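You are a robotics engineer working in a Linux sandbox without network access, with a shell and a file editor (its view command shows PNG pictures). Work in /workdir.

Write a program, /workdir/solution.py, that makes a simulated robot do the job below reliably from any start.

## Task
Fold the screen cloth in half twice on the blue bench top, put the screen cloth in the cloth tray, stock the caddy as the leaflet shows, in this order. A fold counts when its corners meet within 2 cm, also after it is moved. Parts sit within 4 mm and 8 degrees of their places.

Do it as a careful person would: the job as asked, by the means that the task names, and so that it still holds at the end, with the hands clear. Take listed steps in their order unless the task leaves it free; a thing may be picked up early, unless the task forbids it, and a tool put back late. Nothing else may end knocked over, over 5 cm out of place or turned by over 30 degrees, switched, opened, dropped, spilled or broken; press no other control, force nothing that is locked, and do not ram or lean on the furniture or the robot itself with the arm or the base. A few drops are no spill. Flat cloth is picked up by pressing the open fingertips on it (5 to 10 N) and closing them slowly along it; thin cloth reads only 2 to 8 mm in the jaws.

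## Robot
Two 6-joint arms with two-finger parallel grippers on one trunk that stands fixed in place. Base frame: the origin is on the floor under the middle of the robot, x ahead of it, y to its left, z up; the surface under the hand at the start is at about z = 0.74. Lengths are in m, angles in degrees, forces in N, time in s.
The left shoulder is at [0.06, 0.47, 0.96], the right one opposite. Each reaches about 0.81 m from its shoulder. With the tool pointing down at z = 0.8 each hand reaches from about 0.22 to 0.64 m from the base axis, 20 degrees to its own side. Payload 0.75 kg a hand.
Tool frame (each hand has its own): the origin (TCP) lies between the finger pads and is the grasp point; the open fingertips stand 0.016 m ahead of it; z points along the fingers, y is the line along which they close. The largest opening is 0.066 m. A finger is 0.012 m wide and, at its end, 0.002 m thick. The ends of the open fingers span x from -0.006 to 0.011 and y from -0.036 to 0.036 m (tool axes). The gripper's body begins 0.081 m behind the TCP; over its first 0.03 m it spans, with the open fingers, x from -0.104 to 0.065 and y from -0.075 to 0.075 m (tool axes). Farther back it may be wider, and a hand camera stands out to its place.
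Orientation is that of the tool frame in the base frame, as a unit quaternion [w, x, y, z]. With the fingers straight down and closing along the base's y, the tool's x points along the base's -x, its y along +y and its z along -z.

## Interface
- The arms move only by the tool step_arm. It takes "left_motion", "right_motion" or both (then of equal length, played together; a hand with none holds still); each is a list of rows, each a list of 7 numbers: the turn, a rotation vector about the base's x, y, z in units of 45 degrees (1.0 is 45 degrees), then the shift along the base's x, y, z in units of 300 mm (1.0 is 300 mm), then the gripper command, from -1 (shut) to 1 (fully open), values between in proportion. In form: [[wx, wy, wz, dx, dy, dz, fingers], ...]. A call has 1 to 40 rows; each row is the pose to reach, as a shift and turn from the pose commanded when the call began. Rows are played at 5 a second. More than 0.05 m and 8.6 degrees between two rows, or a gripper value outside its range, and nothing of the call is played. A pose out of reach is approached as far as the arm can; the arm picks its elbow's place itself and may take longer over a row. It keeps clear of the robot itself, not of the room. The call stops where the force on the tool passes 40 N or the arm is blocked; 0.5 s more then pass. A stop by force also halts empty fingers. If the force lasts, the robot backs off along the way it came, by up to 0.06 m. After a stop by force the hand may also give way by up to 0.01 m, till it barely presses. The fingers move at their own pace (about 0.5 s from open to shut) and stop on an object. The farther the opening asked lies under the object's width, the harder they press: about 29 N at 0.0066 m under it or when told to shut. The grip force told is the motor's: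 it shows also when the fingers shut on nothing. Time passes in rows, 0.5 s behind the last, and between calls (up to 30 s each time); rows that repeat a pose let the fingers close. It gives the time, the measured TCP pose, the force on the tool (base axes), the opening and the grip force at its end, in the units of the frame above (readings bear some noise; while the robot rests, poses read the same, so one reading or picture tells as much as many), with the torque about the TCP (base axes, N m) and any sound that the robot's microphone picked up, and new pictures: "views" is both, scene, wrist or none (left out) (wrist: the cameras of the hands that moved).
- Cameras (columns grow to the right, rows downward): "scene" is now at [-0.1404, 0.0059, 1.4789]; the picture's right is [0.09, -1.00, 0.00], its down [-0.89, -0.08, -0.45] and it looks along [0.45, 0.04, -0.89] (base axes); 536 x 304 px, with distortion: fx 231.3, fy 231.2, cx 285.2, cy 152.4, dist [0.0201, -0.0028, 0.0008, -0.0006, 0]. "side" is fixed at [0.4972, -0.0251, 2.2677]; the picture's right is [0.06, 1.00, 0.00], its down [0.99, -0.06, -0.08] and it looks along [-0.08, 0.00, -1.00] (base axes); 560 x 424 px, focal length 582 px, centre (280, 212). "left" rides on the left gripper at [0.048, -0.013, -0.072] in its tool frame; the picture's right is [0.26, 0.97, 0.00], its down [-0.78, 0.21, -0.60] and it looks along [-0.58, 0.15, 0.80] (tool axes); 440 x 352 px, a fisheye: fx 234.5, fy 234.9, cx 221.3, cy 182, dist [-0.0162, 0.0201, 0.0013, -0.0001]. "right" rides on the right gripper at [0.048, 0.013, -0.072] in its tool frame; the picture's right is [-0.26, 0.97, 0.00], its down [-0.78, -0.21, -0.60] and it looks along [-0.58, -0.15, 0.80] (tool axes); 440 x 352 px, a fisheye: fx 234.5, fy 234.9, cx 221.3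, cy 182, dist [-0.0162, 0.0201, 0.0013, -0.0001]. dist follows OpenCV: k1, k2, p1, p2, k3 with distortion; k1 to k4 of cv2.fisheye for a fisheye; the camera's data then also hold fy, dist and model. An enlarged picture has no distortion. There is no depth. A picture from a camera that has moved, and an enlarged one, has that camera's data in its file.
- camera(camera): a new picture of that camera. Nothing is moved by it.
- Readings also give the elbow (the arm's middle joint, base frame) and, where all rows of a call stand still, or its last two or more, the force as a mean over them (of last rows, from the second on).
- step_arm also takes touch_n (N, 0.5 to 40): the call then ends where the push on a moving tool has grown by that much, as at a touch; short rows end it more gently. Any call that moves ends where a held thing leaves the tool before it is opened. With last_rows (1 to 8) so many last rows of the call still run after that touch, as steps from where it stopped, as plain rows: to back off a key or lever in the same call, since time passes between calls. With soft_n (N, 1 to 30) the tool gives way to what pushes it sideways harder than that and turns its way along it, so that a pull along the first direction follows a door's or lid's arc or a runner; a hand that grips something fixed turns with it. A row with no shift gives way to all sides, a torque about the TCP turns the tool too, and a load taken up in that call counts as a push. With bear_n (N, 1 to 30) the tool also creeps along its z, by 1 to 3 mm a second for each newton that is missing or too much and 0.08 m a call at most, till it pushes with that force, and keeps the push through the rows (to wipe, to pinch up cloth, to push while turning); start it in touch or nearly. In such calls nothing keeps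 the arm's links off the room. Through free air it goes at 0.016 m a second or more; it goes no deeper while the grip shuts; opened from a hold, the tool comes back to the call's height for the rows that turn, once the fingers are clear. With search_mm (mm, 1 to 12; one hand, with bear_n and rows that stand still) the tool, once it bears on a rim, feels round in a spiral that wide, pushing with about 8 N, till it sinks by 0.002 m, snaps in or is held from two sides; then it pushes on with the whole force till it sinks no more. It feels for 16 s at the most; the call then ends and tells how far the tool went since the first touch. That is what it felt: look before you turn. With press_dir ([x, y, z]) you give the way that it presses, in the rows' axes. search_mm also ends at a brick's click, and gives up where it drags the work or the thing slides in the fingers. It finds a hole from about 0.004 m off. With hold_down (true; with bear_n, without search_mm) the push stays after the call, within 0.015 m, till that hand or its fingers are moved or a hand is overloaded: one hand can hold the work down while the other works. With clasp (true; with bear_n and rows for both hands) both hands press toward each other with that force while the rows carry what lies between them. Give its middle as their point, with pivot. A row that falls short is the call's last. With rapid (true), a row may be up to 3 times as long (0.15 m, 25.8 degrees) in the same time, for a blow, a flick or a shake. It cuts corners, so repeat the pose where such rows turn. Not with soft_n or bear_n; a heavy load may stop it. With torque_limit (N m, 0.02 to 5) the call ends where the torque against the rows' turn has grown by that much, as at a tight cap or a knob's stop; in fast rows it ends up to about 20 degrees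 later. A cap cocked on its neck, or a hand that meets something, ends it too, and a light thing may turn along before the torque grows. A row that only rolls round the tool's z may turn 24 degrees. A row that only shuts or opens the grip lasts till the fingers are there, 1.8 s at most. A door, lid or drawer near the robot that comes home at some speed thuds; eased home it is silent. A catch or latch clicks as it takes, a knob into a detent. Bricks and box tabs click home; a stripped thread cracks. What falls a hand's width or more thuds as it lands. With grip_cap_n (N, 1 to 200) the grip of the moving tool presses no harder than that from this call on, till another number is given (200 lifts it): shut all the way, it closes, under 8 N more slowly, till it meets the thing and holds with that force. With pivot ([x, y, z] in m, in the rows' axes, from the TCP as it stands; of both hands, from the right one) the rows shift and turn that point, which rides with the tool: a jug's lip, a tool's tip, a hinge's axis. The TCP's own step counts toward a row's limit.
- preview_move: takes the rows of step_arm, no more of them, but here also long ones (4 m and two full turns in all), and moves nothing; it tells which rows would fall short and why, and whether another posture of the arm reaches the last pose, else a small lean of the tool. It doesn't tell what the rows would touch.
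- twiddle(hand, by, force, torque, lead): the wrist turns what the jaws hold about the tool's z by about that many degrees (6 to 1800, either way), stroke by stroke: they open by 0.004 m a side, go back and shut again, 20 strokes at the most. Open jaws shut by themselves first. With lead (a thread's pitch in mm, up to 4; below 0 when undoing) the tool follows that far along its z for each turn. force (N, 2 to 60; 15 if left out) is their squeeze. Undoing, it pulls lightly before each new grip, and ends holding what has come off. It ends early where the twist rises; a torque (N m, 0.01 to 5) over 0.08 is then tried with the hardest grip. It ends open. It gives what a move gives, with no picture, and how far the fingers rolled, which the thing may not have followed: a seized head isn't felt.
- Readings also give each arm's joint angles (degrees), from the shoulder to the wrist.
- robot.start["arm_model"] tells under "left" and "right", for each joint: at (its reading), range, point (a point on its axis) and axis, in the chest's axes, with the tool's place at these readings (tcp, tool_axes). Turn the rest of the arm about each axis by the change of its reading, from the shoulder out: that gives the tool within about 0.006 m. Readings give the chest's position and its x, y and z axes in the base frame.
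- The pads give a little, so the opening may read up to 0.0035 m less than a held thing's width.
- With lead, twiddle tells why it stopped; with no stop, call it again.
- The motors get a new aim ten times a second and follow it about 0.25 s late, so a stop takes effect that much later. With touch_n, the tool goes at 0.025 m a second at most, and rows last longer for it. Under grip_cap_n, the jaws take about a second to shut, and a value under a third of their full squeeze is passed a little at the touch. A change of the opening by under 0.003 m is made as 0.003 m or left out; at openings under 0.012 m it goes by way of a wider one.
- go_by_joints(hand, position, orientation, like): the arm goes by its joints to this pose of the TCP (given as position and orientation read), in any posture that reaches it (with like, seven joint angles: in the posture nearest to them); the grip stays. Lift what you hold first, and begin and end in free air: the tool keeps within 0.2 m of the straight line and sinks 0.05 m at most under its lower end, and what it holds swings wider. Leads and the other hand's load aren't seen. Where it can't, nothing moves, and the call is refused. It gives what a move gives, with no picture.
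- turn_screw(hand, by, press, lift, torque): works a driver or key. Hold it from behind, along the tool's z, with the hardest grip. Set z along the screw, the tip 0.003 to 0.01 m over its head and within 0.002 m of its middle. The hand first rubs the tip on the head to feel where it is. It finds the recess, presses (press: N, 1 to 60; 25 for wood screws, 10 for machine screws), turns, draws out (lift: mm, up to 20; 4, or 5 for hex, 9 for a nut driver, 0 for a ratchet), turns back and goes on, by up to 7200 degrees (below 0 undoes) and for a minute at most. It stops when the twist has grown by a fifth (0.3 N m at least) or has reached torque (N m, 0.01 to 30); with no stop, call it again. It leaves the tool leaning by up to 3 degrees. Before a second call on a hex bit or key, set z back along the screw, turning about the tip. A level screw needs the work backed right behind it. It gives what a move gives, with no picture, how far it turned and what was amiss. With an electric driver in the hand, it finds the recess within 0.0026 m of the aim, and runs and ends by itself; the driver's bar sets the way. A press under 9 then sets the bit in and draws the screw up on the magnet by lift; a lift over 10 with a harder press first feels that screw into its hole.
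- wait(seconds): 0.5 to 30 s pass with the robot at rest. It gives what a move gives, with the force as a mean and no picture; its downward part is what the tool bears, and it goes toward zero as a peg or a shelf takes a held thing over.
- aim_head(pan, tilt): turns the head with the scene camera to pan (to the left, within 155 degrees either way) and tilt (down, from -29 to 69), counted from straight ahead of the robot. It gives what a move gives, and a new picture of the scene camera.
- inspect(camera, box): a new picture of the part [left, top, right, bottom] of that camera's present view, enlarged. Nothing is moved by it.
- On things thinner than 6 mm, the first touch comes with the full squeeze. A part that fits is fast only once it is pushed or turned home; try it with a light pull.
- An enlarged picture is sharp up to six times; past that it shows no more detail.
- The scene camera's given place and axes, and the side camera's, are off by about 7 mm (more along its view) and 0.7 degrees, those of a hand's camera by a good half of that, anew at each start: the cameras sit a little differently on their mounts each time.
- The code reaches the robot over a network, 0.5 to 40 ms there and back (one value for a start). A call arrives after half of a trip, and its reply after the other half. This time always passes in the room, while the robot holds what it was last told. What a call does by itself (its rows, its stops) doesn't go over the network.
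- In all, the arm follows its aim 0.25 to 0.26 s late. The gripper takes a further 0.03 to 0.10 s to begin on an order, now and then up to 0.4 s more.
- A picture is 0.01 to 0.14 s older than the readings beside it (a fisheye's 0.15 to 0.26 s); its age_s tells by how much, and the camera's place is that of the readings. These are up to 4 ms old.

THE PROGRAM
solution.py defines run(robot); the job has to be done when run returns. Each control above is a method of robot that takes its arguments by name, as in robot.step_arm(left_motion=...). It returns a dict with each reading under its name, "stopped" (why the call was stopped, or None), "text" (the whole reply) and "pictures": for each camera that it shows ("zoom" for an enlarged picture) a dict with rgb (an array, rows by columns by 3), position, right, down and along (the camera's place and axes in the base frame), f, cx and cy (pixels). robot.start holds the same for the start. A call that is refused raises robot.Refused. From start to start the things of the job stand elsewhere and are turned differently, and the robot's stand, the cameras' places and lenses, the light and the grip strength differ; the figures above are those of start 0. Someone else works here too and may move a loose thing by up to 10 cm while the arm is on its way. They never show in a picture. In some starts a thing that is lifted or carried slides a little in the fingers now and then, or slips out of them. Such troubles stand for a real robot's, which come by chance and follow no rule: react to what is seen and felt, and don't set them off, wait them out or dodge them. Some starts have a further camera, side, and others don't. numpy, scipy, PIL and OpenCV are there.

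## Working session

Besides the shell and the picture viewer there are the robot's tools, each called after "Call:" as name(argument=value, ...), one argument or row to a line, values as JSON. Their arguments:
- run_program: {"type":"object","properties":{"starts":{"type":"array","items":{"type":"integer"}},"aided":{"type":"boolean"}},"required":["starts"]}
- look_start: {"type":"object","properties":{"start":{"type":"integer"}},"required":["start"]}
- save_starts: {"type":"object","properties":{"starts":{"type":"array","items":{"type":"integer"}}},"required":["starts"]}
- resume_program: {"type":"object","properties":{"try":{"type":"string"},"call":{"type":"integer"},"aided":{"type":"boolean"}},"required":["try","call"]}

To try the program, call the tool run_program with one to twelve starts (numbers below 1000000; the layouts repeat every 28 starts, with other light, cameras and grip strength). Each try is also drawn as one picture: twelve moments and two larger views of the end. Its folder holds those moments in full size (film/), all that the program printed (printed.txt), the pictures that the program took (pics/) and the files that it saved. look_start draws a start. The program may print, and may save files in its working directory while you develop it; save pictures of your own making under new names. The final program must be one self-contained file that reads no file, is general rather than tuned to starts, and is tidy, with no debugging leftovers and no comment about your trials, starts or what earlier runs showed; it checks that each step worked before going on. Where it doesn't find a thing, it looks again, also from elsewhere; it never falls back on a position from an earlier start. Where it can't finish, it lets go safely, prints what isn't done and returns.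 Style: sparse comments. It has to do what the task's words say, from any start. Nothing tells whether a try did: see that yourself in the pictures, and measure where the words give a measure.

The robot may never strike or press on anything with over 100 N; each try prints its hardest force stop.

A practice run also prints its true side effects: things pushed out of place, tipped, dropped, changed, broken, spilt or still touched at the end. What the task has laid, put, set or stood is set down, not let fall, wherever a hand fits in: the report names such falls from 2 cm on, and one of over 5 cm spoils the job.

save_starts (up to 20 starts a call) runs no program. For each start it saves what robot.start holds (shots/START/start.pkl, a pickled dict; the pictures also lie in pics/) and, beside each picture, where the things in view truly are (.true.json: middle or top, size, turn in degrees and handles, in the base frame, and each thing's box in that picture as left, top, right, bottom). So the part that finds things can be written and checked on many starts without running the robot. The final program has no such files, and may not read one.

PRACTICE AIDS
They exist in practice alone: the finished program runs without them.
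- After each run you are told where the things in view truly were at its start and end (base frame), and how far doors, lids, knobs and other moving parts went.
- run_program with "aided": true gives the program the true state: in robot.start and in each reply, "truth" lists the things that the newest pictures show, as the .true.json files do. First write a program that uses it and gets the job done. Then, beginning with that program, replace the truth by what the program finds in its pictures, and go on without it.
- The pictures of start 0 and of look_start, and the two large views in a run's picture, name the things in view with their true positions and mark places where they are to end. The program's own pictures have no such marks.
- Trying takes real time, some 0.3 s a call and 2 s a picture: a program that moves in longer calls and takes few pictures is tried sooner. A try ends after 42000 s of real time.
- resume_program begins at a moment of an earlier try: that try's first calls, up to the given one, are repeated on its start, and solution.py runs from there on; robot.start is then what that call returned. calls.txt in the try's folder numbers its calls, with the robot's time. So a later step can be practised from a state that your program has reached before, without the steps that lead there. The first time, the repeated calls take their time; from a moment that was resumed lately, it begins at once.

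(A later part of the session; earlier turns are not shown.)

View /tmp/a.png

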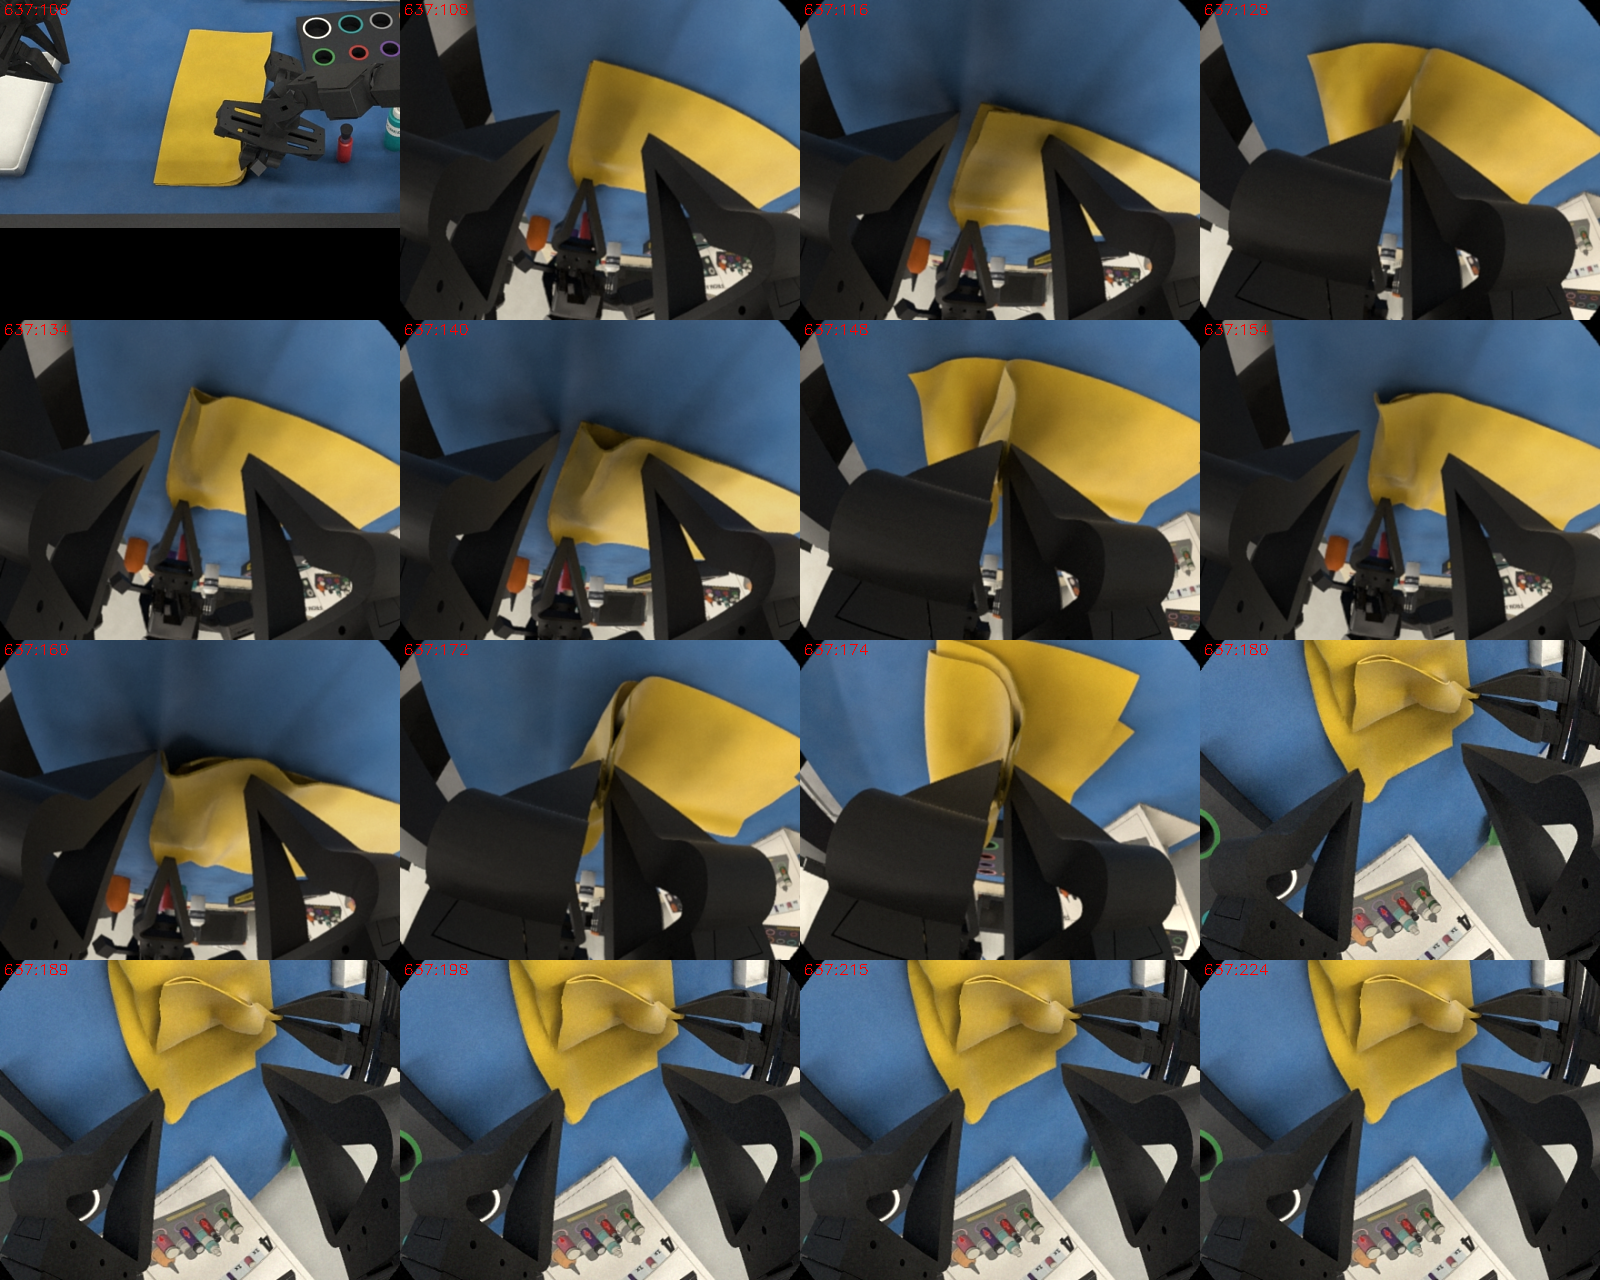

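```bash
cd /workdir && cat > tools/rt.py <<'E'
import sys,re,glob
P=lambda l:[[int(x) for x in p.split()] for p in re.findall(r'\(([-\d ]*)\)',l)]
for d in sorted(glob.glob('/workdir/runs/*_start*')):
    r=int(d.split('/')[-1][:3])
    if r<int(sys.argv[1]): continue
    try: L=open(d+'/log.txt').read().split('\n')
    except: continue
    if sum(l.startswith('N lifted') for l in L)<2: continue
    out=[]
    for l in L:
        if l.startswith(('C f1','C take','C far')):
            p=P(l); tag='back' if l.endswith(' 0.0') and l.startswith('C f1') else l.split()[1]
            out.append('%s%s F%s N%s c2%s'%('\n     ' if tag=='back' else '',tag+l.split()[2],p[0][:2],p[1],p[3]))
        elif l.startswith(('N closed','N firm','N again','N lifted')): out.append(l.split()[1][0]+l.split()[-1])
        if l.startswith('C far'): break
    print(d.split('/')[-1],' | '.join(out).replace(',',''))
E
python3 tools/rt.py 238
```

```text
238_start430 f1#71 F[3 8] N[2 4 2] c2[-147 68] | f1#83 F[3 7] N[-3 1 17] c2[-123 67] | c11.7 | f11.1 | a9.3 | l1.0 | f1#105 F[3 7] N[-4 5 14] c2[-119 66] | c8.1 | l0.0 | take#113 F[3 7] N[-2 5 16] c2[-69 67] | far#116 F[3 7] N[-2 5 16] c2[43 66]
241_start474 f1#55 F[6 6] N[5 8 2] c2[-147 63] | f1#65 F[6 6] N[-1 2 15] c2[-124 57] | c6.0 | l1.7 | take#72 F[6 6] N[72 18 68] c2[-140 41] | 
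     back#76 F[6 6] N[14 8 12] c2[-146 59] | f1#85 F[6 6] N[8 3 19] c2[-119 53] | c4.8 | l2.5 | take#92 F[6 6] N[1 2 16] c2[-65 56] | far#95 F[5 6] N[0 1 16] c2[53 51]
241_start477 f1#59 F[6 7] N[4 7 2] c2[-152 63] | f1#69 F[2 9] N[2 5 2] c2[-129 58] | c5.1 | l2.1 | take#76 F[2 9] N[70 26 56] c2[-143 34] | 
     back#80 F[2 9] N[18 2 2] c2[-150 61] | f1#90 F[2 9] N[-1 0 4] c2[-123 55] | c10.6 | f5.8 | l2.6 | take#99 F[2 9] N[0 -2 0] c2[-68 49] | far#102 F[2 9] N[0 -3 0] c2[40 57]
241_start480 f1#84 F[5 7] N[4 7 2] c2[-150 62] | f1#94 F[4 8] N[-3 5 17] c2[-121 59] | c12.8 | f11.2 | a9.7 | l11.0 | 
     back#104 F[4 8] N[5 10 7] c2[-146 62] | f1#114 F[4 7] N[-3 8 16] c2[-123 60] | c13.0 | f11.0 | a9.7 | l11.0 | 
     back#124 F[4 7] N[5 10 6] c2[-147 63] | f1#134 F[4 7] N[-2 8 17] c2[-123 61] | c12.8 | f11.2 | a9.4 | l10.4 | 
     back#144 F[4 7] N[4 10 4] c2[-146 62] | f1#153 F[4 7] N[-4 11 17] c2[-119 59] | c12.4 | f10.6 | a3.1 | l3.1 | take#163 F[4 7] N[0 6 31] c2[-68 60] | far#166 F[4 7] N[0 7 31] c2[45 59]
241_start484 f1#75 F[5 11] N[3 8 2] c2[-150 63] | f1#85 F[4 12] N[-3 6 17] c2[-124 60] | c12.2 | f10.4 | a8.3 | l5.7 | take#95 F[1 14] N[69 30 74] c2[-140 33] | 
     back#99 F[-2 17] N[1 3 5] c2[-145 60] | f1#109 F[-2 17] N[-3 2 4] c2[-120 61] | c4.4 | l3.1 | take#116 F[-2 17] N[-1 3 -1] c2[-66 57] | far#119 F[-2 17] N[-2 3 -2] c2[48 62]
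278_start506 f1#58 F[5 8] N[4 6 2] c2[-146 63] | f1#68 F[2 11] N[-7 1 9] c2[-115 61] | c1.8 | l0.0 | 
     back#75 F[2 11] N[5 6 4] c2[-143 60] | f1#85 F[2 11] N[-11 8 10] c2[-115 58] | c12.4 | f10.8 | a9.0 | l10.1 | 
     back#95 F[2 11] N[1 7 3] c2[-143 59] | f1#105 F[2 10] N[-11 4 11] c2[-113 58] | c10.8 | f10.1 | a2.5 | l2.5 | take#115 F[1 10] N[-1 6 -1] c2[-64 59] | far#118 F[1 10] N[-1 7 -1] c2[52 56]
279_start526 f1#76 F[4 8] N[3 3 2] c2[-146 69] | f1#86 F[1 9] N[-3 0 17] c2[-123 66] | c12.7 | f10.8 | a9.2 | l10.5 | 
     back#96 F[1 9] N[-8 2 17] c2[-131 68] | f1#105 F[-3 16] N[5 -2 4] c2[-132 70] | c5.9 | l4.1 | take#112 F[-4 15] N[-1 -1 -2] c2[-70 70] | far#115 F[-4 15] N[-2 -1 -2] c2[46 63]
279_start532 f1#70 F[7 6] N[4 10 1] c2[-156 57] | f1#80 F[6 6] N[-5 5 19] c2[-128 57] | c12.9 | f11.0 | a9.1 | l10.6 | 
     back#90 F[6 6] N[4 10 11] c2[-152 57] | f1#100 F[6 7] N[-2 3 29] c2[-126 56] | c4.9 | l3.0 | take#107 F[6 7] N[3 2 32] c2[-73 55] | far#110 F[6 7] N[1 3 33] c2[37 60]
291_start480 f1#82 F[4 6] N[3 3 2] c2[-151 64] | f1#93 F[4 6] N[2 0 13] c2[-131 63] | c12.8 | f10.8 | a9.7 | l11.0 | 
     back#103 F[4 6] N[0 2 8] c2[-145 66] | f1#113 F[3 6] N[-3 2 9] c2[-126 66] | c6.5 | l5.0 | take#120 F[4 6] N[-3 4 7] c2[-71 65] | far#123 F[3 6] N[-3 4 7] c2[40 70]
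291_start506 f1#58 F[7 4] N[5 5 0] c2[-145 65] | f1#70 F[5 5] N[-5 3 10] c2[-114 62] | c5.5 | l0.0 | 
     back#77 F[1 8] N[16 2 -3] c2[-141 62] | f1#86 F[1 8] N[-5 4 3] c2[-113 60] | c6.0 | l2.3 | take#93 F[-1 10] N[-1 -6 9] c2[-69 56] | far#96 F[-1 10] N[0 -7 9] c2[51 49]
292_start551 f1#55 F[2 9] N[-1 1 2] c2[-149 68] | f1#67 F[1 9] N[4 1 15] c2[-132 66] | c12.4 | f10.7 | a9.3 | l10.5 | 
     back#77 F[1 9] N[-8 3 15] c2[-136 68] | f1#88 F[1 9] N[-3 3 9] c2[-117 66] | c3.8 | l3.9 | take#95 F[-10 24] N[-1 4 6] c2[-63 63] | far#98 F[-10 24] N[-2 4 6] c2[46 61]
311_start553 f1#101 F[3 10] N[1 4 2] c2[-151 63] | f1#112 F[2 10] N[-3 3 12] c2[-123 63] | c11.8 | f7.7 | l7.7 | take#120 F[2 10] N[69 26 70] c2[-142 40] | 
     back#124 F[2 10] N[3 5 2] c2[-149 61] | f1#133 F[1 11] N[-3 5 11] c2[-121 62] | c5.3 | l3.8 | take#140 F[1 11] N[0 4 4] c2[-64 60] | far#143 F[2 11] N[0 3 4] c2[43 58]
321_start585 f1#104 F[6 8] N[5 9 2] c2[-150 62] | f1#114 F[5 7] N[-2 7 14] c2[-125 53] | c4.6 | l2.2 | take#121 F[2 10] N[66 29 73] c2[-140 28] | 
     back#125 F[2 10] N[3 10 8] c2[-148 56] | f1#134 F[2 10] N[-6 9 18] c2[-122 57] | c12.5 | f10.8 | a9.6 | l9.7 | 
     back#144 F[2 10] N[2 12 5] c2[-147 57] | f1#154 F[2 10] N[-3 9 18] c2[-122 57] | c12.1 | f10.1 | a9.1 | l9.2 | 
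     back#164 F[2 10] N[2 10 6] c2[-146 59] | f1#175 F[2 10] N[-3 9 16] c2[-126 58] | c10.6 | f7.8 | l2.6 | take#183 F[1 12] N[0 5 23] c2[-72 52] | far#186 F[1 12] N[0 5 23] c2[43 46]
323_start389 f1#117 F[6 7] N[5 7 2] c2[-147 62] | f1#128 F[5 8] N[2 -7 17] c2[-115 59] | c4.8 | l1.8 | take#135 F[3 9] N[65 19 70] c2[-133 32] | 
     back#139 F[3 9] N[5 8 7] c2[-143 59] | f1#150 F[3 9] N[-4 12 2] c2[-118 56] | c5.3 | l2.5 | take#157 F[3 9] N[-1 15 5] c2[-71 47] | far#160 F[2 9] N[-1 14 4] c2[48 44]
326_start577 f1#60 F[4 3] N[2 3 2] c2[-146 67] | f1#71 F[4 4] N[-3 3 11] c2[-120 66] | c6.5 | l2.4 | take#79 F[-2 7] N[64 36 66] c2[-131 31] | 
     back#83 F[-8 17] N[0 -2 3] c2[-143 66] | f1#92 F[-8 17] N[-7 4 0] c2[-113 61] | c5.4 | l3.4 | take#99 F[-15 27] N[-1 7 -1] c2[-65 60] | far#102 F[-15 27] N[-1 7 -2] c2[51 57]
```

```bash
cd /workdir && for r in 292_start551 326_start577 279_start530 329_start513 241_start484 226_start463; do echo == $r; grep -E "^(C far|C seen|SAVE)" runs/$r/log.txt | cut -c1-170; done; d=runs/326_start577; ls $d/s_1[1-4]*.png runs/292_start551/s_1[0-4]*.png | tr '\n' ' '
```

```text
== 292_start551
SAVE strip 57
C far #98 (-10 24 -1) (-2 4 6) c3,c2 (147 58) (46 61) [151.1  67.6] [141.3  81. ]
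C seen #132 (-9 24 0) (1 14 15) (-12 13 13) max 26 top 25 c3 (147 58 0) [148.8  83. ] [-12.5 -11.3] 7.5 9.6
SAVE packet 134
SAVE tray 159
C seen #173 (-11 23 0) (-1 15 14) (-17 16 13) max 27 top 29 c3 (74 61 4) [73.3 86.3] [-15.  -10.3] 4.5 13.0
== 326_start577
SAVE strip 62
C far #102 (-15 27 0) (-1 7 -2) c3,c2 (151 61) (51 57) [156.6  66.2] [139.3  86. ]
C seen #124 (-15 27 0) (-12 9 17) (-29 12 8) max 33 top 28 c3 (151 61 0) [149.   88.8] [-27.3 -14. ]
SAVE packet 126
SAVE hold 143
SAVE tray 160
== 279_start530
SAVE strip 60
C far #80 (-14 17 -1) (-1 -7 5) c3,c2 (145 61) (38 64) [154.1  65.2] [146.4  76.3]
C seen #114 (-14 17 0) (13 7 8) (3 4 15) max 29 top 28 c3 (145 61 0) [157.1  81. ] [ -9.  -15.3] 10.8 10.4
SAVE packet 116
SAVE tray 142
C seen #155 (-11 13 2) (8 3 12) (-8 5 13) max 24 top 34 c3 (66 65 4) [73. 79.] [-16.3  -9.5] 6.5 12.6
C seen #185 (-14 -0 4) (8 5 9) (-5 12 17) max 23 top 24 c3 (56 70 5) [62.  78.8] [-12.5  -0.8] 6.5 9.0
== 329_start513
SAVE strip 62
C far #80 (-3 14 0) (0 -3 14) c3,c2 (148 62) (43 62) [154.5  71.3] [148.1  75.2]
C seen #117 (-3 14 0) (-7 11 2) (-13 9 4) max 16 top 21 c3 (148 62 0) [147.1  77.5] [-18.5  -4.3] 0.0 18.5 0.0
C seen #138 (-3 15 1) (-6 12 3) (-3 15 6) max 16 top 20 c3 (147 60 0) [146.1  77. ] [-4.  -1.5] 0.0 4.0 0.0
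SAVE packet 140
SAVE tray 165
C seen #179 (-3 14 0) (-13 13 1) (-15 19 4) max 25 top 26 c3 (67 61 5) [67.3 80.5] [-14.8  -2. ] 0.0 14.8 0.0
C seen #201 (-2 13 1) (-6 13 3) (-7 17 6) max 19 top 24 c3 (69 60 4) [69.3 77.3] [-8.  -1.8] 0.0 8.0 0.0
== 241_start484
SAVE strip 77
C far #119 (-2 17 -1) (-2 3 -2) c3,c2 (147 57) (48 62) [153.8  69.6] [147.1  72.9]
C seen #153 (-3 17 -1) (2 10 12) (-7 3 7) max 17 top 27 c3 (149 56 1) [149.1  73.7] [ -6.7 -13. ] 2.0 9.6
SAVE packet 155
SAVE tray 180
C seen #193 (-0 13 0) (3 8 13) (-8 7 8) max 16 top 27 c3 (70 66 4) [71.3 80.8] [-8.3 -7.5] 1.2 7.8
== 226_start463
SAVE strip 61
SAVE strip 81
C far #99 (-11 25 -1) (1 8 6) c3,c2 (144 65) (34 60) [150.   70.8] [136.9  88.3]
C seen #132 (-9 26 -1) (-9 15 17) (-18 10 14) max 27 top 22 c3 (144 65 1) [135.7  91.8] [ -9. -16.] 0.0 14.2
C seen #165 (-7 26 -1) (-8 16 17) (-18 19 10) max 28 top 19 c3 (142 65 1) [134.4  91.3] [-1.7 -6.8] 0.0 2.5
SAVE packet 167
SAVE tray 192
C seen #208 (-20 27 -1) (-24 21 14) (-37 26 4) max 45 top 24 c3 (80 68 5) [82.5 96. ] [-35.3  -2.3] 0.0 35.4
C seen #242 (-20 24 0) (-19 22 6) (-17 24 8) max 31 top 28 c3 (63 76 4) [ 69.  100.5] [-21.3  -2.3] 0.0 21.4
C seen #275 (-19 20 3) (-9 20 2) (-13 21 4) max 28 top 27 c3 (70 82 4) [ 73.  102.3] [-9.5 -1.8] 0.0 10.0
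runs/292_start551/s_102z.png runs/292_start551/s_106r.png runs/292_start551/s_111z.png runs/292_start551/s_118z.png runs/292_start551/s_120l.png runs/292_start551/s_121l.png runs/292_start551/s_122z.png runs/292_start551/s_129z.png runs/292_start551/s_131l.png runs/292_start551/s_132l.png runs/292_start551/s_133z.png runs/292_start551/s_136z.png runs/292_start551/s_138z.png runs/292_start551/s_141l.png runs/292_start551/s_146l.png runs/292_start551/s_147z.png runs/292_start551/s_149z.png runs/326_start577/s_110r.png runs/326_start577/s_115z.png runs/326_start577/s_121z.png runs/326_start577/s_123l.png runs/326_start577/s_124l.png runs/326_start577/s_125z.png runs/326_start577/s_128z.png runs/326_start577/s_130z.png runs/326_start577/s_133l.png runs/326_start577/s_138l.png runs/326_start577/s_139z.png runs/326_start577/s_141z.png runs/326_start577/s_142l.png runs/326_start577/s_145z.png runs/326_start577/s_147z.png runs/326_start577/s_148l.png 
```

```bash
cd /workdir && cmp solution.py sol_330.py && echo same && python3 tools/lint.py; wc -l solution.py; grep -n "open(\|np.load\|pickle\|imwrite\|truth" solution.py | head; grep -n "clings" -B25 -A12 src/f_cloth.py | head -150
```

```text
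same
1846 solution.py
327-
328-
329-def raise_end(rig, frame, corner):
330-    """Raises the strip's near end by both corners; gives the open corner and the places of the two holds as they lay."""
331-    held = np.array([frame.local(tip_of(rig.pose("right")))[0], LAYING[-1, 0]])
332-    corner, inset = see_near_corner(rig, frame, corner)
333-    for gap in (0.04, 0.04, 0.042, 0.04, 0.038, 0.042):
334-        hold = pinch_open_corner(rig, frame, *corner - inset * V, gap)
335-        holds = np.array([hold, held + 0.003 * V])
336-        if 0.0015 < rig.gap("left") < 0.009:
337-            low, high = (at_corners(rig, frame, holds + s * U, z) for s, z in ((0.014, 0.03), (0.05, 0.06)))
338-            together(rig, [low, high], pace=0.01, rest=2)
339-            view, bared = rig.wrist("left"), corner + block([0.04, -0.05, 0], [0.06, -0.025, 0], 0.003)[:, :2]
340-            left_lying = sample(yellow(view.rgb).astype(np.float32), view.pixel(at(frame.xy(*bared.T), CLOTH_Z))).mean()
341-            note("cloth", frame, "take", rig.gap("left") * 1000, float(left_lying))
342-            if left_lying < 0.4:
343-                return corner, holds
344-            together(rig, [low], pace=0.01)
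345-        rig.move({"left": open_corner(rig, frame, *hold + 0.003 * U, 0.008), "right": closed_corner(rig, frame, *held, 0.013)}, pace=0.008)
346-        rig.move({"left": open_corner(rig, frame, *hold - 0.012 * U, 0.008)}, {"left": gap}, pace=0.004, grip_cap_n=200)
347-        note("cloth", frame, "f1", 0.0)
348-        corner, _ = see_near_corner(rig, frame, corner)
349-    raise Failed("the strip's end could not be pinched")
350-
351-
352:def clings(view):
353-    """Whether a hand camera shows cloth right beside one of the open pads."""
354-    (p, R), cloth = view.tool, yellow(view.rgb).astype(np.float32)
355-    beside = block([PAD_X, view.gap / 2 - 0.005, 0.002], [PAD_X, view.gap / 2 - 0.002, 0.01], 0.001)
356-    note("cling", *[float(sample(cloth, view.pixel(p + beside * [1, side, 1] @ R.T)).mean()) for side in (-1, 1)])
357-    return any(sample(cloth, view.pixel(p + beside * [1, side, 1] @ R.T)).mean() > 0.5 for side in (-1, 1))
358-
359-
360-def free_right_hand(rig, frame):
361:    """Opens it and draws it off the cloth. Cloth that clings to a pad lets go after a light squeeze while it is slack."""
362-    s, t = frame.local(tip_of(rig.pose("right")))
363-    rig.move({"right": closed_corner(rig, frame, s, t, 0.028)}, {"right": 0.01}, pace=0.006, grip_cap_n=200)
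364-    for force in (3, 3, 10, 3, 200, 3):
365-        go(rig, {"right": closed_corner(rig, frame, s, t - 0.012, 0.038)}, {"right": 0.05}, pace=0.006)
366-        go(rig, {"right": closed_corner(rig, frame, s + 0.028, t - 0.012, 0.065)}, pace=0.012, rest=2)
367:        if not clings(rig.wrist("right")):
368-            return
369-        go(rig, {"right": closed_corner(rig, frame, s + 0.018, t - 0.004, 0.048)}, {"right": 0.024}, pace=0.006)
370-        for squeeze in (200, force):
371-            rig.grip({"right": 0.004 * (squeeze != force)}, rest=2, grip_cap_n=squeeze)
372-            rig.grip({"right": 0.03}, rest=2, grip_cap_n=200)
373-            note("look", "right")
374:    raise Failed("the cloth clings to the right hand")
375-
376-
377-def let_flap_go(rig, frame):
378-    """The right hand lets go while the left still holds; then the left unrolls the hem."""
379-    free_right_hand(rig, frame)
380-    s, t = frame.local(tip_of(rig.pose("left")))
381-    for ahead, z, pace in ((0.015, 0.012, 0.004), (0.046, 0.012, 0.006), (0.05, 0.055, 0.015)):
382-        rig.move({"left": open_corner(rig, frame, s + ahead, t, z)}, {"left": 0.03}, pace=pace, grip_cap_n=200)
383-    go(rig, {"right": [rig.pose("right") + [*-0.02 * frame.v, 0.07, 0, 0, 0], PARK["right"]]})
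384-
385-
386-def fold_strip(rig, frame):
```

```bash
cd /workdir && ls -d */330* 330* runs/330* 2>/dev/null
```

```text
old/330
runs/330_start637
runs/330_start637
runs/330_start638
runs/330_start638
runs/330_start639
runs/330_start639
runs/330_start640
runs/330_start640
runs/330_start641
runs/330_start641
runs/330_start642
runs/330_start642
runs/330_start643
runs/330_start643
runs/330_start644
runs/330_start644
runs/330_start645
runs/330_start645
runs/330_start646
runs/330_start646
runs/330_start647
runs/330_start647
runs/330_start648
runs/330_start648
```

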